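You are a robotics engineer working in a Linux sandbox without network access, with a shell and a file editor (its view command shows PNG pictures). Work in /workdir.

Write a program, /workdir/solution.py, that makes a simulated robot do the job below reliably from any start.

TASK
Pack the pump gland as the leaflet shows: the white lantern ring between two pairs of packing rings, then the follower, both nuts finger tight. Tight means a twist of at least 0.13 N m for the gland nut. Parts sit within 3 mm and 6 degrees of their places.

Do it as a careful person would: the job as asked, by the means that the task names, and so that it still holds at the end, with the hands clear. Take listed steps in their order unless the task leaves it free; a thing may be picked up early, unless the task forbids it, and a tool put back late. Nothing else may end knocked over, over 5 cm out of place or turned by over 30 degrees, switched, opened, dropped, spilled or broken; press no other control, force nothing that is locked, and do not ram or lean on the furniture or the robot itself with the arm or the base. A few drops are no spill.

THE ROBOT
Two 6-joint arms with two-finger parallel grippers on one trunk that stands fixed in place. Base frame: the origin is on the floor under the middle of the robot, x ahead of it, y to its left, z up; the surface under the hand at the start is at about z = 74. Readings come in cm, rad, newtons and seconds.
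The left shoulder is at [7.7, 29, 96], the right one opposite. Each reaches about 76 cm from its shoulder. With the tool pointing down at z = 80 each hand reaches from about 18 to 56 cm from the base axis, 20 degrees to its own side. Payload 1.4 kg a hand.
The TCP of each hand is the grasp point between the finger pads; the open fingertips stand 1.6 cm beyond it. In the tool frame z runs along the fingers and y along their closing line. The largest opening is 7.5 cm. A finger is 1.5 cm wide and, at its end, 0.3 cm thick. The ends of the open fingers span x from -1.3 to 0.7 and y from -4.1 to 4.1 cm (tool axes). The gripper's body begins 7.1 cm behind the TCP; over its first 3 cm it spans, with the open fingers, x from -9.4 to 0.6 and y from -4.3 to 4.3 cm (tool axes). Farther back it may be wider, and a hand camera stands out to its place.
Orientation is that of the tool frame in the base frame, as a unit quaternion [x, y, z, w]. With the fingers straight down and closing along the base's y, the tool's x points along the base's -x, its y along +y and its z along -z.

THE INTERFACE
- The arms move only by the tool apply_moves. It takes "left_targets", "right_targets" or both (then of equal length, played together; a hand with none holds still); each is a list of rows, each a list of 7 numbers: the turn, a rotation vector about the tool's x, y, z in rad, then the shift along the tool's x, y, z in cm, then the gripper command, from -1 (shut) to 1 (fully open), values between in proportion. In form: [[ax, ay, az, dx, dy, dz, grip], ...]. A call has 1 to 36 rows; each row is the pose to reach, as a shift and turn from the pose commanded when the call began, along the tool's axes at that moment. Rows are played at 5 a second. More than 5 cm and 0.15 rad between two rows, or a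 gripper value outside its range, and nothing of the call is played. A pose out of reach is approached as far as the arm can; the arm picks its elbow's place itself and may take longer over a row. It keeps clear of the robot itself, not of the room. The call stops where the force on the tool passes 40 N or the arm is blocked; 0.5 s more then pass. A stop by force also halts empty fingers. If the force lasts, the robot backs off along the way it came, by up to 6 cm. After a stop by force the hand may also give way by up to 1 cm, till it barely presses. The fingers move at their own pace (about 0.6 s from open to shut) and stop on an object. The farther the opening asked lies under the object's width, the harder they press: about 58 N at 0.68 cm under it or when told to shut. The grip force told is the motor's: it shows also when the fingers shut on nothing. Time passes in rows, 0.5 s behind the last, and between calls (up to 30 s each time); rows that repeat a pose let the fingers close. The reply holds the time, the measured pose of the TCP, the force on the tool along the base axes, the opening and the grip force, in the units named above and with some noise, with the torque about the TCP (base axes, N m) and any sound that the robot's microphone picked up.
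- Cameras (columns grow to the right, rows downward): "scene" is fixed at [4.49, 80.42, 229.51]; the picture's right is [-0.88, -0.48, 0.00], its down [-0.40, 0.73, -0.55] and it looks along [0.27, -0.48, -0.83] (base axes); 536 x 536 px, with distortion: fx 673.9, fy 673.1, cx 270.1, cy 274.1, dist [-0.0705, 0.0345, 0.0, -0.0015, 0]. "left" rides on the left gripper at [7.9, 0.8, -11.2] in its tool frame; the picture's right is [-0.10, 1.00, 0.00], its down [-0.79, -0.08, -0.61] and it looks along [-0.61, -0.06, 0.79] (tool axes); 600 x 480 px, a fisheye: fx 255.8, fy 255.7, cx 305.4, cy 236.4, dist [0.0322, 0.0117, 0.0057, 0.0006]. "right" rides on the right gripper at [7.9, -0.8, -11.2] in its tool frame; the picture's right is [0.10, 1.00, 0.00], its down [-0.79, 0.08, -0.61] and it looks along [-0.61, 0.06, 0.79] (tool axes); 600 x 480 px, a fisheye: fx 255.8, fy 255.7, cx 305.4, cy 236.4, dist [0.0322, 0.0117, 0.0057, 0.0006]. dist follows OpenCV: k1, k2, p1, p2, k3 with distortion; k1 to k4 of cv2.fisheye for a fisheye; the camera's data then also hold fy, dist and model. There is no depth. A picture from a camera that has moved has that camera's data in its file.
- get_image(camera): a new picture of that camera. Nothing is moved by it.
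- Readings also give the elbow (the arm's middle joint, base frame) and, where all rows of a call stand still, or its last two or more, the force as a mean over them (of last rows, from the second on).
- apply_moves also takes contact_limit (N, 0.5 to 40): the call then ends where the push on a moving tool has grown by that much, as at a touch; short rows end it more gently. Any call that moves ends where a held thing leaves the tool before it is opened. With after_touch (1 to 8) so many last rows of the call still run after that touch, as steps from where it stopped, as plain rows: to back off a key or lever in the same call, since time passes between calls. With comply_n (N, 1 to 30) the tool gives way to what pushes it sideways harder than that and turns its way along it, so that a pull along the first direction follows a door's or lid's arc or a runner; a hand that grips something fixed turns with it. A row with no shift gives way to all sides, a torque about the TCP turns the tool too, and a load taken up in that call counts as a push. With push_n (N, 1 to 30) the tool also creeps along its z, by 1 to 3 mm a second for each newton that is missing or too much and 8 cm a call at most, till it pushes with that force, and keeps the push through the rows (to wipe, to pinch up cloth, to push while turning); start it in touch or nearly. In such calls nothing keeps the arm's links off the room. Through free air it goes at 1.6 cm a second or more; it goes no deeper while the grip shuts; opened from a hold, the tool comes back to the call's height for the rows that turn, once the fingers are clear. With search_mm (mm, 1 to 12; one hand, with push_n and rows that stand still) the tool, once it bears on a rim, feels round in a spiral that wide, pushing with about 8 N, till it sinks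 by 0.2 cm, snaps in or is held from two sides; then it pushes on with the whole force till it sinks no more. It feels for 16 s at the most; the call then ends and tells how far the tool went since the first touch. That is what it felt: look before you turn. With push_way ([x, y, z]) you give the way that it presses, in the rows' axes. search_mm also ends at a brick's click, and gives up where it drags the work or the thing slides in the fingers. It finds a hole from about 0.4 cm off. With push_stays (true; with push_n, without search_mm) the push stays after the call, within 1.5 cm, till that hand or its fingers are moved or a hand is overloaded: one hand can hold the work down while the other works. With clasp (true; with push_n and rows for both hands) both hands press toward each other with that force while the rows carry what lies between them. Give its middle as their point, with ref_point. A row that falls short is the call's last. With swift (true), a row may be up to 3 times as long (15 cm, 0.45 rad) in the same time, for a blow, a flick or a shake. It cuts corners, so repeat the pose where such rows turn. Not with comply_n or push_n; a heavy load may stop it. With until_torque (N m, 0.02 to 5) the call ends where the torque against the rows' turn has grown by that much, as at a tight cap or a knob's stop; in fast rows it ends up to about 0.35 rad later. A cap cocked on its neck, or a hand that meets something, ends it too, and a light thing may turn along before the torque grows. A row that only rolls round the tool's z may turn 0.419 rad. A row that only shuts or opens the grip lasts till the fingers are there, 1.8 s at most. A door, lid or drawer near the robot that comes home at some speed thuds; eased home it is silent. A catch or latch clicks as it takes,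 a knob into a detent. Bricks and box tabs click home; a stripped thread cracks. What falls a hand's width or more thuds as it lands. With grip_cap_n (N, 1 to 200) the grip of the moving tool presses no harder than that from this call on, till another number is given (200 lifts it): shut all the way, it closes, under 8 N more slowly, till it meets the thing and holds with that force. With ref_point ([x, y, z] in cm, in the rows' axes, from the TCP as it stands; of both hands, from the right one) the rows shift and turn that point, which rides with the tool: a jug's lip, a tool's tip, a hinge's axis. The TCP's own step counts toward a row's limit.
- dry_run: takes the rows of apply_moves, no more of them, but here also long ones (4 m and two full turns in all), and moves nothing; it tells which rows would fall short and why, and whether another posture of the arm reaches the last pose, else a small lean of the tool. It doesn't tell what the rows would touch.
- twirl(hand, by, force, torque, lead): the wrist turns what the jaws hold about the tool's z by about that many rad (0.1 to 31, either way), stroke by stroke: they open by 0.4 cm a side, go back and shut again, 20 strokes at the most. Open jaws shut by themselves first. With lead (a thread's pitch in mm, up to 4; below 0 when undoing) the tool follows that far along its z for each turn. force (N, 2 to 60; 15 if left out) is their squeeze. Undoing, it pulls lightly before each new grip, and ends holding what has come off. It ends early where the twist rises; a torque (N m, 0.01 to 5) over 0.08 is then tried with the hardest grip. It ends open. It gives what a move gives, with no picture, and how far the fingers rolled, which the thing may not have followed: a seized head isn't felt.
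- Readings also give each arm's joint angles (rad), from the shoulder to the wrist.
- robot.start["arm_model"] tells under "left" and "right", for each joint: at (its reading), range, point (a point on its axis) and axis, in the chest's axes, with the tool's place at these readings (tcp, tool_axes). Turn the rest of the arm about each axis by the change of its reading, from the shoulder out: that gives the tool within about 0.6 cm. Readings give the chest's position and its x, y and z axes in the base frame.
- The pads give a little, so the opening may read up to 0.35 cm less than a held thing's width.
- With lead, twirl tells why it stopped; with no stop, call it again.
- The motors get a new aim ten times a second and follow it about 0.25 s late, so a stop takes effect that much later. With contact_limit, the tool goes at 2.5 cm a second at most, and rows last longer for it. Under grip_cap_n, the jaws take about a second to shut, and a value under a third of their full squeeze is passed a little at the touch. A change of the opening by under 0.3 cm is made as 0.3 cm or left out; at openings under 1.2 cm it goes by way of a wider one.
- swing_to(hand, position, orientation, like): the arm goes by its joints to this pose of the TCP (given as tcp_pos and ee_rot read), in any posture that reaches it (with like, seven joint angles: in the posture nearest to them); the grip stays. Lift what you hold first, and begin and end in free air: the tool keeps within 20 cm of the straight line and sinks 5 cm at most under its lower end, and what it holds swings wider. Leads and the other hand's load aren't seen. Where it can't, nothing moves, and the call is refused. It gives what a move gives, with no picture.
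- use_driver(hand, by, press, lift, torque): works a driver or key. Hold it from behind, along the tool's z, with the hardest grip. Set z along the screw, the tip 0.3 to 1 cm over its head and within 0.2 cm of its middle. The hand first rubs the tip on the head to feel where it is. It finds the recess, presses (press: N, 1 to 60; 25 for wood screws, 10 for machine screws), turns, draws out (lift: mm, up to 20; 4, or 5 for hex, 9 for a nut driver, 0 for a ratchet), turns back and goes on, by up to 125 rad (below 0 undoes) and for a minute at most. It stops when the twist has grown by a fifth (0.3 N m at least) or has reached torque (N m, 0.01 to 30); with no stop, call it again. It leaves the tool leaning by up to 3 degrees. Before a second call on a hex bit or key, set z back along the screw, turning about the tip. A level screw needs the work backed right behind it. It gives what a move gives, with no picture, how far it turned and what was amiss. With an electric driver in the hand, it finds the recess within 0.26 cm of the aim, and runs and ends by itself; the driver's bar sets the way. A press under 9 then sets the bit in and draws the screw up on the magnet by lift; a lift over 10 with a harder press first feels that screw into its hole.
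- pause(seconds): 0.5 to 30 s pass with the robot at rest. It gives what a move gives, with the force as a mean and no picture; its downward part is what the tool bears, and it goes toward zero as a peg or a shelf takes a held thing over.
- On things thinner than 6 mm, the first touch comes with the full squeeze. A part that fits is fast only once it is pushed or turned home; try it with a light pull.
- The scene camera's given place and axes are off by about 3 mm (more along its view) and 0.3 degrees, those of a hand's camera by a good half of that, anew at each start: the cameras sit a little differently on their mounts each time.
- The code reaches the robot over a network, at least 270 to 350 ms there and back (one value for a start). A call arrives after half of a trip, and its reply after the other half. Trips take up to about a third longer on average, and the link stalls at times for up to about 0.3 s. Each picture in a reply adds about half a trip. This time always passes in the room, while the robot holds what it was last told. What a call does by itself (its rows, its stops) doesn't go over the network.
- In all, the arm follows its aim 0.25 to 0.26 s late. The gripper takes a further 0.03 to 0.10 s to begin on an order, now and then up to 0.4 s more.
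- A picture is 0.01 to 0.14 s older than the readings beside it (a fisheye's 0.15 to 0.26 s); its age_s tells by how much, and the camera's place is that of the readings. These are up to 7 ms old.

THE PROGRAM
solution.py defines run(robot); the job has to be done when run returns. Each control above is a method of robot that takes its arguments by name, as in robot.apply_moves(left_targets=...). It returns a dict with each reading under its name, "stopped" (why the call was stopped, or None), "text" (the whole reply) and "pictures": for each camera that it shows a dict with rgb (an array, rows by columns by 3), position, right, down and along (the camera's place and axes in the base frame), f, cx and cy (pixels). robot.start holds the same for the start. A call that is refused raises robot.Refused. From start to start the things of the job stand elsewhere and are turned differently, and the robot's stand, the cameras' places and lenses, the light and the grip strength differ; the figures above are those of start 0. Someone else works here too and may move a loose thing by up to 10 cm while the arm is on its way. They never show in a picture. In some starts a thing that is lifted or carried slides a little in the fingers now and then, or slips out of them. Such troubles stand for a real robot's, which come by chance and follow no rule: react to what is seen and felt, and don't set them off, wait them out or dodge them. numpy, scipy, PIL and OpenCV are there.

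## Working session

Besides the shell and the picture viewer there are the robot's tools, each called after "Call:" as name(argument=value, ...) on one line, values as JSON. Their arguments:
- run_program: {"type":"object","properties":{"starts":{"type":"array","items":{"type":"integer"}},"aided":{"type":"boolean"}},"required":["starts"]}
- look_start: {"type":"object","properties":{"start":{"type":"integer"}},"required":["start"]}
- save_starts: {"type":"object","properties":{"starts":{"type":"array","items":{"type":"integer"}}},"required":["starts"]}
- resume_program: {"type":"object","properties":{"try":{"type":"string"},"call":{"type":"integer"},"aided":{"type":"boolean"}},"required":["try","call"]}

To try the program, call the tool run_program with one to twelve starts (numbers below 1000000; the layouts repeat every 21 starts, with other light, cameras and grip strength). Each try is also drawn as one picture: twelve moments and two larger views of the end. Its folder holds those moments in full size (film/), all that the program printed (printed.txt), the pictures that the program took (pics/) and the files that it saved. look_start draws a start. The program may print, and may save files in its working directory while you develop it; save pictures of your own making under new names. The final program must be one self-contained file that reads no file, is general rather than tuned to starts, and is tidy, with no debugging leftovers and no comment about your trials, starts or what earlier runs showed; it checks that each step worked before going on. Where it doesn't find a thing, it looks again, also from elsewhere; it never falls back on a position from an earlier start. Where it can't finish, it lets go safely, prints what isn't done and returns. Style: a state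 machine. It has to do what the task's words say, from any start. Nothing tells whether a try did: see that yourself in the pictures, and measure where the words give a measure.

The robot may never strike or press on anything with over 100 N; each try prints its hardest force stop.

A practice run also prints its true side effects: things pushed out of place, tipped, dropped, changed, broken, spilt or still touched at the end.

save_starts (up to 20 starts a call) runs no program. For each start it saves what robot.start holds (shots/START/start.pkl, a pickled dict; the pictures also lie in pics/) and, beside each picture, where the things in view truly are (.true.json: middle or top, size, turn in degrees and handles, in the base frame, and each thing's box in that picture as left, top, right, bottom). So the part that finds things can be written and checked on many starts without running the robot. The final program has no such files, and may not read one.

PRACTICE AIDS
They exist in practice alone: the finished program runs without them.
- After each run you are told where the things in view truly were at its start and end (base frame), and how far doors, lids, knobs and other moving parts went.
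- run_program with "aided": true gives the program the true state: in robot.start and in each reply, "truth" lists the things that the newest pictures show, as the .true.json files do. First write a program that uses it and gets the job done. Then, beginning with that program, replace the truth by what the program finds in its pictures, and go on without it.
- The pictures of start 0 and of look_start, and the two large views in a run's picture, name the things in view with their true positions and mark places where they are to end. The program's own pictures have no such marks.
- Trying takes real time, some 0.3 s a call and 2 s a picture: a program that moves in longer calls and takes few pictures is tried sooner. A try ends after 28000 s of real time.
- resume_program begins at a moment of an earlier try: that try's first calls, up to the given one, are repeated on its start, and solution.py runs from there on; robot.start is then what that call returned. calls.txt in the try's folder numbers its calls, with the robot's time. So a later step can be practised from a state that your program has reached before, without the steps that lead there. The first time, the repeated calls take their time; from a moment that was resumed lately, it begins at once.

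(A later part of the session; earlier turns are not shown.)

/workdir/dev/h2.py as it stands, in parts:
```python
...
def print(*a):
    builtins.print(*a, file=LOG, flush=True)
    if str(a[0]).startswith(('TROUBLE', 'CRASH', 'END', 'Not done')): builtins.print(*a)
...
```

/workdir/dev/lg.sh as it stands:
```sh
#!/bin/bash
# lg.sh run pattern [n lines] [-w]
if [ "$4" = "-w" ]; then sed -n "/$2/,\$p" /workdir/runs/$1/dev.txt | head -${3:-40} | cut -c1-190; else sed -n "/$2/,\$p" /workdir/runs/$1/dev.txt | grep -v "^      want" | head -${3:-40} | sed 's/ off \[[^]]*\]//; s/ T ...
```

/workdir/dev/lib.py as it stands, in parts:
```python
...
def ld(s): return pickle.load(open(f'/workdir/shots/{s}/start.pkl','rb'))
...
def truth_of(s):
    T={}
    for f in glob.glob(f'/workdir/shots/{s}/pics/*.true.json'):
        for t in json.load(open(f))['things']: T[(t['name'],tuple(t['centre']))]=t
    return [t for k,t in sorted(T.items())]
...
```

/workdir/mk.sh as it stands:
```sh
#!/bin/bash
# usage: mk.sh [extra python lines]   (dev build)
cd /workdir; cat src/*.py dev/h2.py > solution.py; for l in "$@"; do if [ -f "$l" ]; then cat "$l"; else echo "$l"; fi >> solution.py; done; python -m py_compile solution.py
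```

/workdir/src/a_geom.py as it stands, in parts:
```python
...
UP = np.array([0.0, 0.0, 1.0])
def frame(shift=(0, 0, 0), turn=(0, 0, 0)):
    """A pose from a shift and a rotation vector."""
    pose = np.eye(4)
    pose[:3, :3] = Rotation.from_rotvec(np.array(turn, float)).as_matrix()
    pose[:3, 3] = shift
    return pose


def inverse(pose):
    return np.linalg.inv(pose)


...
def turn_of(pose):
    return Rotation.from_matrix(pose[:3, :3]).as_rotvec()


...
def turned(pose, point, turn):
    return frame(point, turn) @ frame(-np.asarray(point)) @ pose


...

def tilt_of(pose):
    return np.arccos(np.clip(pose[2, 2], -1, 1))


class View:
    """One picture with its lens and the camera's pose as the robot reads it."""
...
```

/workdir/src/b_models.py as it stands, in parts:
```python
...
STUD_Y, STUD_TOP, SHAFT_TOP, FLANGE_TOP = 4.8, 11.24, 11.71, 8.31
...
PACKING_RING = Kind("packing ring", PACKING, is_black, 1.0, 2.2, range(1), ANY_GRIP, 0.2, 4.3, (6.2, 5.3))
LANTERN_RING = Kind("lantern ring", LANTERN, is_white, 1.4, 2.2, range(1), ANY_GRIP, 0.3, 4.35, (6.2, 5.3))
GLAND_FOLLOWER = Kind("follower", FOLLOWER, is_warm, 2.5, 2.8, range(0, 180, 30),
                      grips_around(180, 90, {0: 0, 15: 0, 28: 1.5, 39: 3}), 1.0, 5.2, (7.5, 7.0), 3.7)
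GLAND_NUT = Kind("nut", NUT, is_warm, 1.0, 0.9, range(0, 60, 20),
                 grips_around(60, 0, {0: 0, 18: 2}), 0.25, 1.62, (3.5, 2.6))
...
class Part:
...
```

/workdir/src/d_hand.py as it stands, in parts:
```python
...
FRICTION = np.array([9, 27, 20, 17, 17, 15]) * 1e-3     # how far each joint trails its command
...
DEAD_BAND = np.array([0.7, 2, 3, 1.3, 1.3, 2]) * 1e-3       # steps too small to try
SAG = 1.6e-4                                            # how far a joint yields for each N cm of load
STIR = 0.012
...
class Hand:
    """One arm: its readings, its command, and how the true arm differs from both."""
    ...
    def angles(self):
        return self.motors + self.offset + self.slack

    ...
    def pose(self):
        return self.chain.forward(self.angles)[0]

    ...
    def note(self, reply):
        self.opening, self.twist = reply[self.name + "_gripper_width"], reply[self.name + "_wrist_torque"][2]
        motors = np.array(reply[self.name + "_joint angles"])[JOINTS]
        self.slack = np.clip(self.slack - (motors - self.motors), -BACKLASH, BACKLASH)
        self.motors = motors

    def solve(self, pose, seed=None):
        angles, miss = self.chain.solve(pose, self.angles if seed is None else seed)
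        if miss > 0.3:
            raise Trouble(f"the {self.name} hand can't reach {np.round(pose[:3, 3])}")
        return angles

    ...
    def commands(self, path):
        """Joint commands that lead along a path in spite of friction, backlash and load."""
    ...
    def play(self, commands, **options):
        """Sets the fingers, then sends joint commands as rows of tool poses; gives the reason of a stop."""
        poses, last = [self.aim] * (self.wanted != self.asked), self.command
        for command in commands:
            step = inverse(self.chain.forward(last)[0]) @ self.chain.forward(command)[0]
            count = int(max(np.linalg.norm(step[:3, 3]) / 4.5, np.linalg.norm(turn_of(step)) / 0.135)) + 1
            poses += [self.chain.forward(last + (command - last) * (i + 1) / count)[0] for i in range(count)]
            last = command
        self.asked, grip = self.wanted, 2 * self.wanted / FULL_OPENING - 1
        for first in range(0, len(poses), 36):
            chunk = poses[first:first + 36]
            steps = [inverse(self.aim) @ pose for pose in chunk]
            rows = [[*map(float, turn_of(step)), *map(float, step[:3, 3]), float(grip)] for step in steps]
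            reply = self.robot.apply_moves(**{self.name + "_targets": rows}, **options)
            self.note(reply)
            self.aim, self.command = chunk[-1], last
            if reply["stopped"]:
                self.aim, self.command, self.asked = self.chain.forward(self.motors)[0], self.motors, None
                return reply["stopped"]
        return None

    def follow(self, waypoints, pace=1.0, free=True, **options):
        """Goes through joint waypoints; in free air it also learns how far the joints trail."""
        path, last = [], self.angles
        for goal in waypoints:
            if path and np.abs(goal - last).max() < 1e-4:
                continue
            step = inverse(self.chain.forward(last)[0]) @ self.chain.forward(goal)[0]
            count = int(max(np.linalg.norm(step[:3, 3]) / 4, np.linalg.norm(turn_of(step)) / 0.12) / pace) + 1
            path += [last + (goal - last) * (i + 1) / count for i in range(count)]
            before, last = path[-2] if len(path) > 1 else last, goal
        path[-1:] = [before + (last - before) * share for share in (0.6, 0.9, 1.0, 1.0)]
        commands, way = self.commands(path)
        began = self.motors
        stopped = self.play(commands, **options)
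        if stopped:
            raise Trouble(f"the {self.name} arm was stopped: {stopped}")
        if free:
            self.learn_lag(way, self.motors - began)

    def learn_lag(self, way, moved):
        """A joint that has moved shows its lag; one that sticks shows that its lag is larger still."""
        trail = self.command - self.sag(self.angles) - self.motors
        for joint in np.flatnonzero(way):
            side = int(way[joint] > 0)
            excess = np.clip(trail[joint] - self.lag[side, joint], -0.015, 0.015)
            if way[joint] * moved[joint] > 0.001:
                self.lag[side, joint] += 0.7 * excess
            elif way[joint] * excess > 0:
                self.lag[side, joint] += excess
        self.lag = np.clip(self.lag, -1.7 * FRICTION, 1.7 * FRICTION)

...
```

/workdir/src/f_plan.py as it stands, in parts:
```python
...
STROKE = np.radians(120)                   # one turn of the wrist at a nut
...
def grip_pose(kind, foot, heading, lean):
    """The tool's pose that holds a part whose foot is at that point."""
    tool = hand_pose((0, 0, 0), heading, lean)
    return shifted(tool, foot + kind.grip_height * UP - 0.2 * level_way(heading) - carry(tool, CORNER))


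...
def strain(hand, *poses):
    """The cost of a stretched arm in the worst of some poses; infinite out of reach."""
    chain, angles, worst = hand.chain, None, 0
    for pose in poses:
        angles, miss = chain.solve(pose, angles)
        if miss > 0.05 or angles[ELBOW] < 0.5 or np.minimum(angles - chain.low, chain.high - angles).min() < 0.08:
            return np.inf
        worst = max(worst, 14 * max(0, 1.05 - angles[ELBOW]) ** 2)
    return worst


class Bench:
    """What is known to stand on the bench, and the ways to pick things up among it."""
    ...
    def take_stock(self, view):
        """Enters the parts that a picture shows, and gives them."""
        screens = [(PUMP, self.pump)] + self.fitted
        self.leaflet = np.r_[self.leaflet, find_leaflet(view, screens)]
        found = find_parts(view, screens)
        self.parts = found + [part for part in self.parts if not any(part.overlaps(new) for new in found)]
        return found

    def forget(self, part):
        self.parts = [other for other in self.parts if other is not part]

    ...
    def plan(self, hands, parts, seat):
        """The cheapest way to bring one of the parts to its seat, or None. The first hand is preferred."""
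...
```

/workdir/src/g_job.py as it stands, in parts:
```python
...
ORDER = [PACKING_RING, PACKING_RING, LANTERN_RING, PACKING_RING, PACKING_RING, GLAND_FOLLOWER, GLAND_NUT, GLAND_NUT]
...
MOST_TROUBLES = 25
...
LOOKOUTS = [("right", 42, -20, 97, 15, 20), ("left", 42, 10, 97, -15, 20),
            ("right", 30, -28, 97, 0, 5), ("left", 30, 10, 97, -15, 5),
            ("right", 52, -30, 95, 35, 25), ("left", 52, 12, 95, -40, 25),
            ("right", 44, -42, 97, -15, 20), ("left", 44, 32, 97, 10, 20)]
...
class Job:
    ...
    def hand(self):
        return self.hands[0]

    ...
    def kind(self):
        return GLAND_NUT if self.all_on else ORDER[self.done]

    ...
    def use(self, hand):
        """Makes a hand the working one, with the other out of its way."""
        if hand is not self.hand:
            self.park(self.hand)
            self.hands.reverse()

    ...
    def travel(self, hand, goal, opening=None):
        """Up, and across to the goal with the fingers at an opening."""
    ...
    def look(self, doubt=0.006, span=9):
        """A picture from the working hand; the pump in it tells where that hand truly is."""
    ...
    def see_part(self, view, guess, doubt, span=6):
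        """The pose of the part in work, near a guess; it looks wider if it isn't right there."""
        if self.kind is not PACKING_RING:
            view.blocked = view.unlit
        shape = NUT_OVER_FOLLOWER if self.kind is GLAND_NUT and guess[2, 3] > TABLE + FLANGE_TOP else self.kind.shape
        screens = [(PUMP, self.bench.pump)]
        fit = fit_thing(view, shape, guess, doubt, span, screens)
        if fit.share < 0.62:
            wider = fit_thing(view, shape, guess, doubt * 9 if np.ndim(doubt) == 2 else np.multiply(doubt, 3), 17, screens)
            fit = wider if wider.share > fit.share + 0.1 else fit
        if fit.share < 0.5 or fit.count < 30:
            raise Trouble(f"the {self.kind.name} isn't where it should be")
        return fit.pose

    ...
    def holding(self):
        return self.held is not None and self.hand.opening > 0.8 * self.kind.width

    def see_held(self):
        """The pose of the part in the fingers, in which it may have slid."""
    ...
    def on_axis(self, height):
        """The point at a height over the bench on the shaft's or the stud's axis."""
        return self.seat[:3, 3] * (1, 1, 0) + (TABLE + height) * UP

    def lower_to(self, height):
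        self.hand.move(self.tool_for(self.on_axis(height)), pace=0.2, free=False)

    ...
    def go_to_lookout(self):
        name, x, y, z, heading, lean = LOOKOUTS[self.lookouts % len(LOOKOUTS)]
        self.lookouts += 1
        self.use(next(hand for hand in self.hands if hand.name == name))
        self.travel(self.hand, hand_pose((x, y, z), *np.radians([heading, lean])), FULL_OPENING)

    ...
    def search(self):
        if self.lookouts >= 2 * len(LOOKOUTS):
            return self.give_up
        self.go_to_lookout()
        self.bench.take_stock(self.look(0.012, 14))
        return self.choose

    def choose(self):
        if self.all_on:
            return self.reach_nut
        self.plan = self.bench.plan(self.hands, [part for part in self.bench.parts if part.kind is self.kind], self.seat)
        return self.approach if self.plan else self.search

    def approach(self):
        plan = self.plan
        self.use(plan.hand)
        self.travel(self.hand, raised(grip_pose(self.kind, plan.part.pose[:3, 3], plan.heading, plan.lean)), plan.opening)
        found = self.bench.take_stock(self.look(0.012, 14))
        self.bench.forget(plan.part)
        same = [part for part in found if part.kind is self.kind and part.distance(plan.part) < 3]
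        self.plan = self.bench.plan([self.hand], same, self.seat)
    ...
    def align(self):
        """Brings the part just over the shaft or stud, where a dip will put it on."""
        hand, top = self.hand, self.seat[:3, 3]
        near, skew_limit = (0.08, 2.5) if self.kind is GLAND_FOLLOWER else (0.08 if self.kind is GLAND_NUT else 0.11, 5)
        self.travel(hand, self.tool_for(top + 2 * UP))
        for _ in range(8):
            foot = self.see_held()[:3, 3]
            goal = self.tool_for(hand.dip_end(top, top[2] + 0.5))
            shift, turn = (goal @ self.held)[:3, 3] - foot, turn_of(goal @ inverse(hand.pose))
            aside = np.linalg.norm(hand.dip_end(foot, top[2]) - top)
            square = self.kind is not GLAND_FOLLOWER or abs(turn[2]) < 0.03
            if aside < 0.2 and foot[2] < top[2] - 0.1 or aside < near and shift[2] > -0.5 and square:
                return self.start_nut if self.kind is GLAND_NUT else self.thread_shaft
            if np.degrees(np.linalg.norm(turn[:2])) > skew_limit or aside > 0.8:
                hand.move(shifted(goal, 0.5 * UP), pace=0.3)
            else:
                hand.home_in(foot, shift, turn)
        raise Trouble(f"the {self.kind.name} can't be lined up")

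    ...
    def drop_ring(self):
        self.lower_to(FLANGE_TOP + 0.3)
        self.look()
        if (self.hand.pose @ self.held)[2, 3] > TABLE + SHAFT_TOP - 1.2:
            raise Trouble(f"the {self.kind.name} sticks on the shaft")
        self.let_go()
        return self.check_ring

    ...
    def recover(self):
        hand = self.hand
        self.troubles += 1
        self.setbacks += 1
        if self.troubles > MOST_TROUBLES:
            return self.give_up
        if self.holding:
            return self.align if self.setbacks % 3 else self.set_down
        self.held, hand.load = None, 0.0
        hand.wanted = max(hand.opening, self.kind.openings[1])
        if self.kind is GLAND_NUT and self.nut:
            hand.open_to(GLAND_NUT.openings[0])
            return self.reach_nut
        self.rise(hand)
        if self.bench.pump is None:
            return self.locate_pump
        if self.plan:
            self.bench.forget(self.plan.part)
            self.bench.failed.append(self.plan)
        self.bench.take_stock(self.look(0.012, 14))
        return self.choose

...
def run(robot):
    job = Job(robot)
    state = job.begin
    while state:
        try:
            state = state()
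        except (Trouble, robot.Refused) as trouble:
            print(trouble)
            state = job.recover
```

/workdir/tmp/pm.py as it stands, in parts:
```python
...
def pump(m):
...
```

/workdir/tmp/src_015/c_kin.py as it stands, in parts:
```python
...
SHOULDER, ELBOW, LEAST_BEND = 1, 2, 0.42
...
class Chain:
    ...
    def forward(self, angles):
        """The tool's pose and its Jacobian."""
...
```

```bash
cd /workdir && python - <<'E'
import re
s=open('src/c_kin.py').read()
s+='''
    def between(self, start, end, shift, turn):
        """Evenly spaced joint angles up to the end, so close that the tool never steps farther than this."""
        count = 1
        while True:
            path = np.linspace(start, end, count + 1)
            poses = [self.forward(angles)[0] for angles in path]
            steps = [inverse(a) @ b for a, b in zip(poses, poses[1:])]
            longest = max(max(np.linalg.norm(step[:3, 3]) / shift, np.linalg.norm(turn_of(step)) / turn) for step in steps)
            if longest < 1:
                return list(path[1:])
            count = int(count * longest) + 1
'''
open('src/c_kin.py','w').write(s)
s=open('src/d_hand.py').read()
s=s.replace('''            step = inverse(self.chain.forward(last)[0]) @ self.chain.forward(command)[0]
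            count = int(max(np.linalg.norm(step[:3, 3]) / 4.5, np.linalg.norm(turn_of(step)) / 0.135)) + 1
            poses += [self.chain.forward(last + (command - last) * (i + 1) / count)[0] for i in range(count)]
''','''            poses += [self.chain.forward(angles)[0] for angles in self.chain.between(last, command, 4.7, 0.14)]
''')
s=s.replace('''            step = inverse(self.chain.forward(last)[0]) @ self.chain.forward(goal)[0]
            count = int(max(np.linalg.norm(step[:3, 3]) / 4, np.linalg.norm(turn_of(step)) / 0.12) / pace) + 1
            path += [last + (goal - last) * (i + 1) / count for i in range(count)]
''','''            path += self.chain.between(last, goal, 4.2 * pace, 0.125 * pace)
''')
open('src/d_hand.py','w').write(s)
E
./mk.sh tmp/x_sync.py
```

```text
(no output)
```

Call:
run_program(starts=[1], aided=true)

```text
start 1: the program ran to its end; ended at 35 s after 23 calls; force stops 0; side effects: none; picture: runs/022_start1/film.png
truly, at the start (base frame, cm): packing ring middle [46.4, 2.6, 74.5], turned -64.0 degrees; packing ring middle [43.0, 10.2, 74.5], turned -92.0 degrees; lantern ring middle [57.3, 14.7, 74.7], turned -71.0 degrees; packing ring middle [64.5, 12.5, 74.5], turned -74.0 degrees; packing ring middle [49.1, 21.6, 74.5], turned -57.0 degrees; gland follower middle [58.0, -32.4, 75.3], turned -116.0 degrees; gland nut middle [45.9, -23.5, 74.5], turned -65.0 degrees; gland nut middle [40.0, -39.8, 74.5], turned -52.0 degrees
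truly, at the end (base frame, cm): packing ring middle [46.4, 2.6, 74.5], turned -64.0 degrees; packing ring middle [43.0, 10.2, 74.5], turned -92.0 degrees; lantern ring middle [57.3, 14.7, 74.7], turned -71.0 degrees; packing ring middle [64.5, 12.5, 74.5], turned -74.0 degrees; packing ring middle [49.1, 21.6, 74.5], turned -57.0 degrees; gland follower middle [58.0, -32.4, 75.3], turned -116.0 degrees; gland nut middle [45.9, -23.5, 74.5], turned -65.0 degrees; gland nut middle [40.0, -39.8, 74.5], turned -52.0 degrees
f: [2.094, -2.094]
elbow 0.10 t 18.7 q [0.096, 0.951, 0.394, 0.824, 1.571, -0.002] trail [   4  109 -294  126   -1    2] F [7.7, -0.3, 2.0] [-0.01, 0.1, -0.04] left joints allow a turn about the tool's z of: [2.094, -2.094]
sync t 19.8 q [0.094, 0.942, 0.396, 0.813, 1.571, -0.002] trail [ 2  9 -2 11  0  0] F [3.5, -0.2, 2.6] [0.02, 0.01, 0.01] 
d t 23.3 q [-0.002, 0.087, 1.934, 0.525, 1.571, 0.01] trail [-11 -26  10 -18   0   7] F [5.8, 0.4, 1.6] [0.04, 0.09, -0.04] left joints allow a turn about the tool's z of: [2.094, -2.094]
e t 25.2 q [-0.007, -0.108, 2.117, 0.532, 1.571, 0.0] trail [ -6 -21  15  18   0 -14] F [5.0, -0.9, 0.7] [-0.05, -0.09, 0.01] left joints allow a turn about the tool's z of: [2.094, -2.094]
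low t 27.2 q [0.003, -0.065, 2.747, -0.066, 1.569, -0.002] trail [  10   20  143 -214    2  -14] F [-0.5, 0.0, 7.1] [-0.01, 0.96, 0.01] left hand out of reach, approached as far as the arm can: row 6 (row 6: the arm would meet the robot's body; short by 1.8 cm and 0.017 rad) left joints allow a turn about the tool's z of: [2.094, -2.269]
sync t 28.3 q [0.002, -0.066, 2.747, -0.065, 1.569, -0.002] trail [ 1  1  0 -1  0  0] F [0.7, 0.2, 2.4] [0.02, 0.71, -0.01] stops so far: 1 stopped (left hand): the arm was blocked (hand on the robot's body); the commanded pose is now the measured one
low t 29.4 q [0.002, -0.066, 2.747, -0.065, 1.569, -0.002] trail [  11  155  180 -383    0    0] F [-0.2, -0.4, 2.9] [-0.01, 0.38, 0.01] left hand out of reach, approached as far as the arm can: row 1 (row 1: the arm would meet the robot's body; short by 3.5 cm and 0.017 rad) left joints allow a turn about the tool's z of: [2.269, -2.269] stops so far: 1
sync t 30.4 q [0.002, -0.066, 2.747, -0.065, 1.569, -0.002] trail [0 0 0 0 0 0] F [0.1, 1.1, 0.6] [0.02, 0.25, -0.03] stops so far: 1
low t 31.5 q [0.002, -0.066, 2.747, -0.065, 1.569, -0.002] trail [  13  246  189 -467    0    0] F [0.2, -0.5, 1.5] [-0.02, 0.23, 0.02] left hand out of reach, approached as far as the arm can: row 1 (row 1: the arm would meet the robot's body; short by 4.3 cm and 0.017 rad) left joints allow a turn about the tool's z of: [2.269, -2.269] stops so far: 1
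sync t 32.5 q [0.002, -0.066, 2.747, -0.065, 1.569, -0.002] trail [0 0 0 0 0 0] F [0.2, 0.0, 0.0] [0.01, 0.15, -0.01] stops so far: 1
up t 34.9 q [0.016, -0.534, 2.393, 0.661, 1.569, 0.0] trail [  2 -13 -20  23   0  -2] F [0.1, 1.6, -3.9] [0.0, -0.1, 0.0] left joints allow a turn about the tool's z of: [2.269, -2.269] stops so far: 1
```

```bash
cd /workdir && grep "^elbow" runs/022_start1/printed.txt | cut -c1-260 | sed 's/left joints allow.*//'
```

```text
elbow 0.60 t 10.0 q [0.094, 0.831, 0.642, 0.66, 1.571, -0.002] trail [  6  29 -42  40  -1   2] F [-11.0, 0.9, -5.5] [-0.02, -0.15, 0.0] 
elbow 0.50 t 11.0 q [0.094, 0.867, 0.525, 0.709, 1.571, -0.002] trail [  6  33 -25  41  -1   2] F [-9.7, 1.0, -3.8] [-0.04, -0.13, -0.03] 
elbow 0.45 t 12.3 q [0.094, 0.883, 0.496, 0.735, 1.569, -0.003] trail [  6  37 -46  40   1   3] F [-0.3, -0.1, 1.4] [0.01, -0.04, -0.02] 
elbow 0.40 t 13.3 q [0.094, 0.909, 0.428, 0.761, 1.569, -0.003] trail [  6  31 -28  39   1   3] F [-7.8, 1.0, -3.9] [0.01, -0.12, -0.02] 
elbow 0.35 t 14.3 q [0.094, 0.925, 0.372, 0.787, 1.571, -0.002] trail [  6  35 -22  38  -1   2] F [-7.1, 1.1, -1.7] [-0.01, -0.08, -0.02] 
elbow 0.30 t 15.4 q [0.096, 0.944, 0.335, 0.819, 1.571, -0.002] trail [  4  36 -35  31  -1   2] F [-0.1, 0.6, 1.3] [0.0, -0.03, -0.06] 
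elbow 0.25 t 16.4 q [0.096, 0.948, 0.33, 0.824, 1.571, -0.002] trail [  4  52 -80  51  -1   2] F [-4.3, 1.0, -1.1] [-0.02, -0.09, -0.02] 
elbow 0.20 t 17.5 q [0.096, 0.944, 0.333, 0.82, 1.571, -0.002] trail [   4   76 -133   80   -1    2] F [-2.3, 0.6, -0.7] [0.0, -0.06, -0.01] 
elbow 0.10 t 18.7 q [0.096, 0.951, 0.394, 0.824, 1.571, -0.002] trail [   4  109 -294  126   -1    2] F [7.7, -0.3, 2.0] [-0.01, 0.1, -0.04] 
```

```bash
cd /workdir && dev/lg.sh 020_start27 "== descend done 5" 24; ls runs/020_start27/o_1[67]*
```

```text
== descend done 5 call 163 t 290 right follower cost 23.7 at [ 65.8  -26.43  73.96] head 61 lean 49 open 7.5 seat nan
   #164 t294 r rows 8 F [-1.9, -0.5, 1.0] w 7.49 0.1  
   #165 t296 r rows 6 F [0.9, 0.2, 2.6] w 7.49 0.1  
   @166 pump 0.49/283 jump [0. 0. 0.] corner [ 12.09 -16.1    4.62]
      part 0.72/244 [ 11.79 -16.     0.02] tilt [-0.3  0.3] yaw 9.8 inhand [4.28 0.34 4.56] TRUE [65.8, -26.2, 75.3] -80.0 0
   #167 t299 r rows 7 F [1.2, -0.6, 1.3] w 7.49 0.1  
   @168 pump 0.35/216 jump [0. 0. 0.] corner [ 11.63 -16.1    1.28]
      part 0.62/254 [ 11.9  -15.85   0.1 ] tilt [-0.9 -0.2] yaw 10.2 inhand [ 1.41 -0.11  2.64] TRUE [65.8, -26.2, 75.3] -80.0 0
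== grasp done 5 call 168 t 299
   #169 t302 r rows 2 F [-9.5, 2.7, 3.8] w 5.22 29.6  
   @170 pump 0.26/271 jump [0. 0. 0.] corner [ 11.73 -16.14   1.14]
      part 0.49/235 [ 11.83 -16.06   0.15] tilt [ 0.8 -0.1] yaw -13.8 inhand [ 1.42 -0.05  2.35] TRUE [65.9, -26.1, 75.3] -102.0 0
TROUBLE grasp 5 170 the follower isn't where it should be
== recover done 5 call 170 t 302
== align done 5 call 170 t 302
CRASH Traceback (most recent call last):
  File "solution.py", line 1590, in run
    try: state = state()
                 ~~~~~^^
  File "solution.py", line 1245, in align
    self.travel(hand, self.tool_for(top + 2 * UP))
                      ~~~~~~~~~~~~~^^^^^^^^^^^^^^
  File "solution.py", line 1111, in tool_for
    tool = hand_pose((0, 0, 0), self.plan.seat_heading if heading is None else heading, self.plan.lean)
runs/020_start27/o_163_approach.jpg
runs/020_start27/o_166_descend.jpg
runs/020_start27/o_168_descend.jpg
runs/020_start27/o_170_grasp.jpg
```

View /workdir/runs/020_start27/o_170_grasp.jpg

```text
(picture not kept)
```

```bash
cd /workdir && dev/lg.sh 020_start33 "== descend done 0" 44 | grep -v "^   #"; tail -1 runs/020_start33/dev.txt; cat tmp/p1.py | head -30
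```

```text
== descend done 0 call 8 t 20 left packing ring cost 6.9 at [44.03 11.98 74.14] head -30 lean 42 open 6.2 seat -40
   @11 pump 0.78/45 jump [-0.04 -0.07  0.01] corner [-11.61  22.26   3.08]
      part 0.89/94 [-11.03  21.8    0.12] tilt [-0.1 -0. ] yaw 2.7 inhand [ 2.15 -0.12  4.3 ] TRUE [43.1, 12.0, 74.5] -118.0 0
   @13 pump 0.50/40 jump [0. 0. 0.] corner [-11.25  21.83   0.8 ]
      part 0.93/85 [-10.97  21.88   0.13] tilt [-0.1 -0.1] yaw 2.7 inhand [1.03 0.17 2.25] TRUE [43.1, 12.0, 74.5] -118.0 0
   @16 pump 0.51/39 jump [0. 0. 0.] corner [-11.12  21.97   0.32]
      part 0.96/75 [-11.03  21.82   0.13] tilt [-0.  -0.2] yaw 2.7 inhand [ 0.76 -0.1   1.84] TRUE [43.1, 12.0, 74.5] -118.0 0
== grasp done 0 call 16 t 32
   @18 pump 0.51/41 jump [0. 0. 0.] corner [-11.13  21.96   0.32]
      part 0.95/56 [-11.01  21.91   0.15] tilt [ 0.2 -0.3] yaw 2.7 inhand [0.77 0.01 1.82] TRUE [43.2, 12.1, 74.5] -119.0 0
== align done 0 call 18 t 35
   @21 pump 0.83/311 WIDE jump [-1.04 -0.44 -0.64] corner [-1.27 -0.74 14.51]
      part 0.93/69 [-1.12 -0.83 14.32] tilt [-2.6  2.4] yaw -8.6 inhand [0.75 0.02 1.85] TRUE [52.8, -10.8, 88.8] -132.0 4
   @23 pump 0.83/304 jump [ 0.1   0.48 -0.02] corner [ 0.61  0.25 14.6 ]
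      part 0.90/70 [ 0.8   0.13 14.39] tilt [-2.1  1.2] yaw -7.2 inhand [0.72 0.02 1.9 ] TRUE [54.7, -9.8, 88.9] -131.0 3
   @27 pump 0.83/298 jump [-0.18 -0.01 -0.16] corner [-0.27 -0.01 12.71]
      part 0.84/70 [-0.08 -0.14 12.49] tilt [0.4 0.5] yaw -7.6 inhand [0.71 0.01 1.92] TRUE [53.9, -10.1, 87.0] -131.0 1
   @31 pump 0.78/297 jump [-0.26  0.18 -0.02] corner [-0.12  0.15 12.59]
      part 0.86/70 [ 0.07  0.01 12.36] tilt [ 0.2 -0.2] yaw -7.7 inhand [0.7  0.01 1.92] TRUE [54.0, -9.9, 86.9] -131.0 0
== thread_shaft done 0 call 31 t 56
   @33 pump 0.82/277 jump [ 0.03 -0.06 -0.02] corner [-0.13  0.13 11.2 ]
      part 0.89/63 [ 0.03  0.01 10.99] tilt [-1.9  1.3] yaw -7.7 inhand [0.72 0.01 1.9 ] TRUE [54.0, -10.0, 85.5] -133.0 3
== drop_ring done 0 call 33 t 60
   @35 pump 0.78/281 jump [-0.16  0.14 -0.03] corner [-0.12  0.09 10.62]
== check_ring done 0 call 36 t 65
   @37 pump 0.74/309 jump [-0.21  0.17 -0.19] corner [ 0.04 -0.06 10.42]
END done 3 t 520.1 pump (array([ 54.23, -10.45]), np.float64(-2.5))
exec(open('/workdir/dev/lib.py').read())
import time
K={'packing ring':PACKING_RING,'lantern ring':LANTERN_RING,'gland follower':GLAND_FOLLOWER,'gland nut':GLAND_NUT}
class R: start=ld(0)
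L,Rh=Hand(R,'left'),Hand(R,'right')
for s in range(20):
    b=Bench();b.pump=frame((54,-20.5 if s==19 else -10,74))
    b.parts=[Part(K[t['name']],frame((*t['centre'][:2],74),np.radians(t['yaw']-90*('foll' in t['name']))*UP)) for t in truth_of(s) if t['name'] in K]
    hands=[L,Rh];out=[];t0=time.time()
    for i,k in enumerate([PACKING_RING]*2+[LANTERN_RING]+[PACKING_RING]*2+[GLAND_FOLLOWER]+[GLAND_NUT]*2):
        seat=b.pump@frame((0,[0,0,0,0,0,0,4.8,-4.8][i],11.5))
        p=b.plan(hands,[q for q in b.parts if q.kind is k],seat)
        if not p: out.append('NONE');b.forget([q for q in b.parts if q.kind is k][0]);continue
        t=grip_pose(k,p.part.pose[:3,3],p.heading,p.lean)
        out.append('%s%.1f h%.0f l%.0f g%.1f e%.1f'%(p.hand.name[0],p.cost,np.degrees(p.heading),np.degrees(p.lean),min(9,b.gap(carry(t,hand_points(p.opening)),p.part)),p.hand.chain.solve(t)[0][2]))
        b.forget(p.part);hands=[p.hand]+[h for h in hands if h is not p.hand]
    print(s,' | '.join(out),'%.0fs'%(time.time()-t0))
```

```bash
cd /workdir && python - <<'E'
s=open('src/f_plan.py').read()
s=s.replace('''    """The cost of a stretched arm in the worst of some poses; infinite out of reach."""''','''    """The cost of a stretched or cramped arm in the worst of some poses; infinite out of reach."""''')
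s=s.replace('''        if miss > 0.05 or angles[ELBOW] < 0.5 or np.minimum(angles - chain.low, chain.high - angles).min() < 0.08:
            return np.inf
        worst = max(worst, 14 * max(0, 1.05 - angles[ELBOW]) ** 2)''','''        bend = angles[ELBOW]
        if miss > 0.05 or not 0.5 < bend < 2.6 or np.minimum(angles - chain.low, chain.high - angles).min() < 0.08:
            return np.inf
        worst = max(worst, 16 * max(0, 1.2 - bend, bend - 2.25) ** 2)''')
open('src/f_plan.py','w').write(s)
E
cat > tmp/p3.py <<'E'
exec(open('/workdir/dev/lib.py').read())
import time
K={'packing ring':PACKING_RING,'lantern ring':LANTERN_RING,'gland follower':GLAND_FOLLOWER,'gland nut':GLAND_NUT}
class R: start=ld(0)
L,Rh=Hand(R,'left'),Hand(R,'right')
for s in range(20):
    b=Bench();b.pump=frame((54,-20.5 if s==19 else -10,74))
    b.parts=[Part(K[t['name']],frame((*t['centre'][:2],74),np.radians(t['yaw']-90*('foll' in t['name']))*UP)) for t in truth_of(s) if t['name'] in K]
    hands=[L,Rh];out=[];t0=time.time()
    for i,k in enumerate([PACKING_RING]*2+[LANTERN_RING]+[PACKING_RING]*2+[GLAND_FOLLOWER]+[GLAND_NUT]*2):
        seat=b.pump@frame((0,[0,0,0,0,0,0,4.8,-4.8][i],11.5))
        p=b.plan(hands,[q for q in b.parts if q.kind is k],seat)
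        if not p: out.append('NONE');b.forget([q for q in b.parts if q.kind is k][0]);continue
        t=grip_pose(k,p.part.pose[:3,3],p.heading,p.lean)
        el=lambda t:p.hand.chain.solve(t)[0][2]
        es='RELAY' if p.seat_heading is None else '%.1f'%min(el(grip_pose(k,seat[:3,3],p.seat_heading-x,p.lean)) for x in (0,STROKE*(k is GLAND_NUT)))
        out.append('%s%.0f %.1f/%s'%(p.hand.name[0],np.degrees(p.lean),el(t),es))
        b.forget(p.part);hands=[p.hand]+[h for h in hands if h is not p.hand]
    print('%2d'%s,' | '.join(out))
E
python tmp/p3.py
```

```text
 0 r35 1.8/1.5 | l42 2.3/0.9 | l49 2.0/1.2 | r35 1.2/1.5 | l49 1.1/1.2 | r42 1.2/1.3 | r42 1.8/1.0 | r35 1.3/1.2
 1 r35 1.6/1.5 | r35 1.5/1.5 | l49 1.9/1.2 | l42 2.2/0.9 | l49 1.4/1.2 | r35 1.3/1.1 | r42 2.4/1.0 | r35 2.4/1.2
 2 r35 2.1/1.5 | l42 2.3/0.9 | l49 2.0/1.2 | l49 2.2/1.2 | l49 1.4/1.2 | r42 1.3/1.3 | r42 2.3/1.0 | r35 2.4/1.2
 3 r35 1.6/1.5 | l42 2.4/0.9 | l49 1.8/1.2 | l49 2.0/1.2 | l49 1.2/1.2 | r49 1.1/RELAY | r42 2.3/1.0 | r42 2.0/1.3
 4 r35 2.0/1.5 | l42 2.2/0.9 | l49 1.9/1.2 | l49 1.9/1.2 | l49 1.7/1.2 | r42 1.3/1.3 | r42 2.3/1.0 | r35 2.0/1.2
 5 r35 1.6/1.5 | r35 1.6/1.5 | r42 1.3/1.7 | l42 2.3/0.9 | l49 2.1/1.2 | r42 1.6/1.0 | r42 2.3/1.0 | r35 2.2/1.2
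 6 l42 2.3/0.9 | r35 1.4/1.5 | l49 1.5/1.2 | l49 2.0/1.2 | l49 2.0/1.2 | r49 0.8/RELAY | r42 2.4/1.0 | r35 2.0/1.2
 7 r35 1.8/1.5 | l42 2.3/0.9 | l49 1.7/1.2 | l49 1.9/1.2 | l49 1.7/1.2 | r35 1.3/1.1 | r42 2.2/1.0 | r35 2.4/1.2
 8 r35 1.6/1.5 | l49 2.3/1.2 | l49 1.4/1.2 | r42 1.4/1.7 | l49 2.0/1.2 | r35 1.2/1.1 | r42 2.3/1.0 | r35 2.1/1.2
 9 l42 2.3/0.9 | l42 2.2/0.9 | r35 1.5/1.5 | l49 1.7/1.2 | l49 1.1/1.2 | r42 1.6/1.3 | r42 2.2/1.0 | r35 1.8/1.2
10 r35 1.7/1.5 | l42 2.3/0.9 | l49 1.5/1.2 | l49 2.0/1.2 | l49 2.0/1.2 | r35 1.3/RELAY | r42 2.2/1.0 | r35 2.3/1.2
11 r35 2.2/1.5 | r35 1.8/1.5 | l49 1.9/1.2 | l42 2.3/0.9 | l49 1.1/1.2 | r42 1.3/1.3 | r42 2.2/1.0 | r35 2.3/1.2
12 l42 2.3/0.9 | l49 2.1/1.2 | l49 1.8/1.2 | l49 2.1/1.2 | l49 1.4/1.2 | r42 0.8/1.3 | r42 2.2/1.0 | r35 2.0/1.2
13 r35 2.0/1.5 | l42 2.4/0.9 | l49 1.9/1.2 | l49 2.0/1.2 | l49 0.7/1.2 | r42 1.3/1.3 | r42 2.3/1.0 | r35 2.3/1.2
14 r35 1.6/1.5 | l42 2.3/0.9 | l49 1.8/1.2 | l49 2.1/1.2 | l49 1.4/1.2 | r35 1.2/1.2 | r42 2.2/1.0 | r35 2.0/1.2
15 r35 1.6/1.5 | r35 1.5/1.5 | l49 1.9/1.2 | l49 2.0/1.2 | l49 0.8/1.2 | r42 1.0/1.3 | r42 2.4/1.0 | r35 1.7/1.2
16 r35 2.1/1.5 | l42 2.3/0.9 | r35 1.4/1.5 | l49 2.0/1.2 | l49 1.5/1.2 | r42 1.2/1.3 | r42 2.4/1.0 | r35 1.8/1.2
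17 r35 1.9/1.5 | r35 1.4/1.5 | l49 1.8/1.2 | l42 2.3/0.9 | l49 1.7/1.2 | r42 1.3/1.0 | r42 2.3/1.0 | r35 2.4/1.2
18 r35 1.9/1.5 | l42 2.3/0.9 | l49 1.9/1.2 | l49 2.1/1.2 | l49 1.6/1.2 | r42 1.0/1.3 | r42 2.4/1.0 | r35 1.7/1.2
19 r35 2.0/1.7 | r35 1.5/1.7 | r35 2.0/1.7 | r35 1.4/1.7 | r49 1.1/2.0 | r35 1.3/0.8 | r35 2.3/1.2 | r42 1.4/1.4
```

```bash
cd /workdir && grep -h "STOPPED" runs/*/dev.txt runs/*/printed.txt 2>/dev/null | sed 's/.*STOPPED//' | sed 's/[0-9.]\+/N/g' | cut -c1-110 | sort | uniq -c | sort -rn | head; echo; grep -h TROUBLE runs/*/dev.txt | sed 's/[0-9]\+ [0-9]\+//' | cut -c1-90| sort | uniq -c | sort -rn | head -20; echo; for r in runs/*/; do [ -f $r/dev.txt ] && echo -n "$(basename $r):$(grep -c '== grasp' $r/dev.txt) "; done; grep -h -i "thud" runs/*/dev.txt | wc -l
```

```text
      3  stopped in row N (right hand): the held thing left the tool; the commanded pose is now the measured one stopp
      2  stopped in row N (right hand): the force on the tool passed its limit at N N (the readings are from after the
      1  stopped in row N (left hand): the arm was blocked; the commanded pose is now the measured one stops so far: N
      1  N t: N

     14 TROUBLE start_nut  the nut hasn't caught the thread
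      7 TROUBLE descend  the fingers don't get round the packing ring
      7 TROUBLE align  the nut can't be lined up
      6 TROUBLE thread_shaft  the packing ring didn't go over the shaft
      6 TROUBLE align  the follower can't be lined up
      4 TROUBLE descend  the packing ring isn't where it should be
      3 TROUBLE thread_shaft  the follower didn't go over the shaft
      3 TROUBLE grip_nut  the nut isn't where it should be
      3 TROUBLE drop_ring  the packing ring isn't where it should be
      3 TROUBLE align  the follower isn't where it should be
      2 TROUBLE grasp  the follower isn't where it should be
      2 TROUBLE descend  the lantern ring isn't where it should be
      1 TROUBLE turn_nut  the nut isn't where it should be
      1 TROUBLE thread_shaft  the packing ring doesn't go down
      1 TROUBLE thread_shaft  the lantern ring didn't go over the shaft
      1 TROUBLE set_down  the right fingers were stopped: stopped in row 1 (right hand): the force
      1 TROUBLE set_down  the right arm was stopped: stopped in row 3 (right hand): the force on t
      1 TROUBLE reach_nut  no nut is seen on the stud
      1 TROUBLE descend  the nut isn't where it should be
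      1 TROUBLE descend  the follower isn't where it should be

012_start1:1 012_start19:1 012_start3:1 012_start6:2 013_start1:0 013_start19:6 013_start3:6 013_start6:2 014_start1:1 014_start19:7 014_start3:1 014_start6:1 015_start1:7 015_start19:7 015_start3:5 015_start6:6 016_start1:0 017_start1:7 018_start1:1 019_start1:1 020_start24:9 020_start27:6 020_start31:9 020_start33:3 021_start1:0 022_start1:0 0
```

```bash
cd /workdir && grep -n "left the tool" runs/*/dev.txt runs/*/printed.txt 2>/dev/null | cut -c1-110; grep -n "arm was blocked" runs/*/dev.txt runs/*/printed.txt 2>/dev/null | cut -c1-100
```

```text
runs/017_start1/dev.txt:92:   #311 t689 r rows 23 F [0.2, -0.6, 0.2] T [-0.06, 0.03, -0.01] w 0.0 40.1 STOPPED
runs/017_start1/dev.txt:94:STOP 0.1 the right arm was stopped: stopped in row 21 (right hand): the held thing 
runs/017_start1/dev.txt:95:t: 688.9 | left_tcp_pos: [27.06, 39.23, 101.1] | left_ee_rot: [-0.171, 0.982, -0.01
runs/017_start1/dev.txt:108:   #317 t708 r rows 23 F [-0.2, 0.0, -0.4] T [0.0, 0.01, 0.04] w 0.0 6.6 STOPPED s
runs/017_start1/dev.txt:110:STOP 0.15000000000000002 the right arm was stopped: stopped in row 23 (right hand)
runs/017_start1/dev.txt:111:t: 707.9 | left_tcp_pos: [27.06, 39.23, 101.1] | left_ee_rot: [-0.171, 0.982, -0.0
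runs/017_start1/dev.txt:124:   #323 t724 r rows 23 F [1.1, 0.7, 0.4] T [-0.01, -0.01, 0.02] w 0.0 39.7 STOPPED
runs/017_start1/dev.txt:126:STOP 0.2 the right arm was stopped: stopped in row 11 (right hand): the held thing
runs/017_start1/dev.txt:127:t: 723.9 | left_tcp_pos: [27.06, 39.23, 101.1] | left_ee_rot: [-0.171, 0.982, -0.0
runs/020_start33/dev.txt:350:   #165 t293 l rows 12 F [-3.6, -0.9, -1.2] T [-0.02, -0.03, 0.0] w 6.1
runs/020_start33/dev.txt:352:TROUBLE approach 3 165 the left arm was stopped: stopped in row 12 (lef
runs/020_start33/printed.txt:4:TROUBLE approach 3 165 the left arm was stopped: stopped in row 12 (l
runs/022_start1/printed.txt:18:sync t 28.3 q [0.002, -0.066, 2.747, -0.065, 1.569, -0.002] trail [ 1
```

```bash
cd /workdir && python - <<'E'
def sub(f,*pairs):
    s=open(f).read()
    for a,b in zip(pairs[::2],pairs[1::2]):
        assert s.count(a)==1,(f,a,s.count(a))
        s=s.replace(a,b)
    open(f,'w').write(s)
sub('src/d_hand.py',
'SAG = 1.6e-4                                            # how far a joint yields for each N cm of load',
'SAG = np.array([1.6, 1.6, 1.6, 10, 10, 10]) * 1e-4      # how far each joint yields for each N cm of load',
'''                return reply["stopped"]
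        return None
''','''                return reply["stopped"]
            if "out of reach" in reply["text"]:
                return self.rest()
        return None

    def rest(self):
        """Commands the arm to where it is: after a row that fell short, its command isn't known."""
        self.aim, self.command = self.chain.forward(self.motors)[0], self.motors
        reply = self.robot.swing_to(hand=self.name, position=self.aim[:3, 3].tolist(),
                                    orientation=Rotation.from_matrix(self.aim[:3, :3]).as_quat().tolist(),
                                    like=np.insert(self.motors, 2, 0).tolist())
        self.note(reply)
        if reply["stopped"]:
            self.aim, self.command = self.chain.forward(self.motors)[0], self.motors
        return reply["stopped"]
''',
'''        if free:
            self.learn_lag''','''        if free and self.command is commands[-1]:
            self.learn_lag''',
'np.clip(self.lag, -1.7 * FRICTION, 1.7 * FRICTION)','np.clip(self.lag, -2 * FRICTION, 2 * FRICTION)')
sub('src/g_job.py',
'if fit.share < 0.5 or fit.count < 30:','if fit.share < (0.5 if fit.count < 150 else 0.4) or fit.count < 30:',
'return self.held is not None and self.hand.opening > 0.8 * self.kind.width','return self.held is not None and 0.8 < self.hand.opening / self.kind.width < 1.25',
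'''        for _ in range(8):
            foot = self.see_held()[:3, 3]''','''        for leeway in 0.02 * np.array([0, 0, 0, 1, 2, 3, 4, 5]):
            foot = self.see_held()[:3, 3]''',
'or aside < near and shift[2] > -0.5 and square:','or aside < near + leeway and shift[2] > -0.5 and square:',
'self.lower_to(FLANGE_TOP + 0.3)','self.lower_to(FLANGE_TOP + 0.7)',
'''        if self.holding:
            return self.align if self.setbacks % 3 else self.set_down
        self.held, hand.load = None, 0.0
''','''        if self.holding:
            return self.align if self.setbacks % 3 and self.plan.seat_heading is not None else self.set_down
        over_seat = self.held is not None and np.linalg.norm((hand.pose @ self.held - self.seat)[:2, 3]) < 1.5
        self.held, hand.load = None, 0.0
''',
'''        self.bench.take_stock(self.look(0.012, 14))
        return self.choose

    def give_up''','''        self.bench.take_stock(self.look(0.012, 14))
        return self.count_rings if over_seat and self.kind in (PACKING_RING, LANTERN_RING) else self.choose

    def count_rings(self):
        """A ring that got away over the shaft has gone into the bore if the bench is one short."""
        self.bench.parts, self.lookouts = [], 0
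        while len(self.bench.all_of(self.kind)) < ORDER[self.done:].count(self.kind):
            if self.lookouts == len(LOOKOUTS):
                self.use(self.plan.hand)
                self.travel(self.hand, grip_pose(self.kind, self.on_axis(SHAFT_TOP + 1), self.plan.seat_heading, self.plan.lean))
                return self.check_ring
            self.go_to_lookout()
            self.bench.take_stock(self.look(0.012, 14))
        return self.choose

    def give_up''',
'[part for part in self.bench.parts if part.kind is self.kind], self.seat)','self.bench.all_of(self.kind), self.seat)',
'''        except (Trouble, robot.Refused) as trouble:
            print(trouble)
            state = job.recover''','''        except Exception as trouble:
            print(trouble)
            state = job.recover if job.troubles <= MOST_TROUBLES else None''')
sub('src/f_plan.py','''    def forget(self, part):''','''    def all_of(self, kind):
        return [part for part in self.parts if part.kind is kind]

    def forget(self, part):''')
sub('src/a_geom.py','''def tilt_of(pose):
    return np.arccos(np.clip(pose[2, 2], -1, 1))


''','')
E
cat > dev/sub.py <<'E'
def sub(f,*pairs):
    s=open(f).read()
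    for a,b in zip(pairs[::2],pairs[1::2]):
        assert s.count(a)==1,(f,a,s.count(a))
        s=s.replace(a,b)
    open(f,'w').write(s)
E
grep -n "turned(" src/*.py | head; grep -n "tilt_of" src/*.py dev/*.py | head -3; ./mk.sh "MOST_TROUBLES=8"
```

```text
src/a_geom.py:52:def turned(pose, point, turn):
```

```bash
cd /workdir && python - <<'E'
exec(open('dev/sub.py').read())
sub('src/a_geom.py','''def turned(pose, point, turn):
    return frame(point, turn) @ frame(-np.asarray(point)) @ pose


''','')
E
./mk.sh "MOST_TROUBLES=6"
```

```text
(no output)
```

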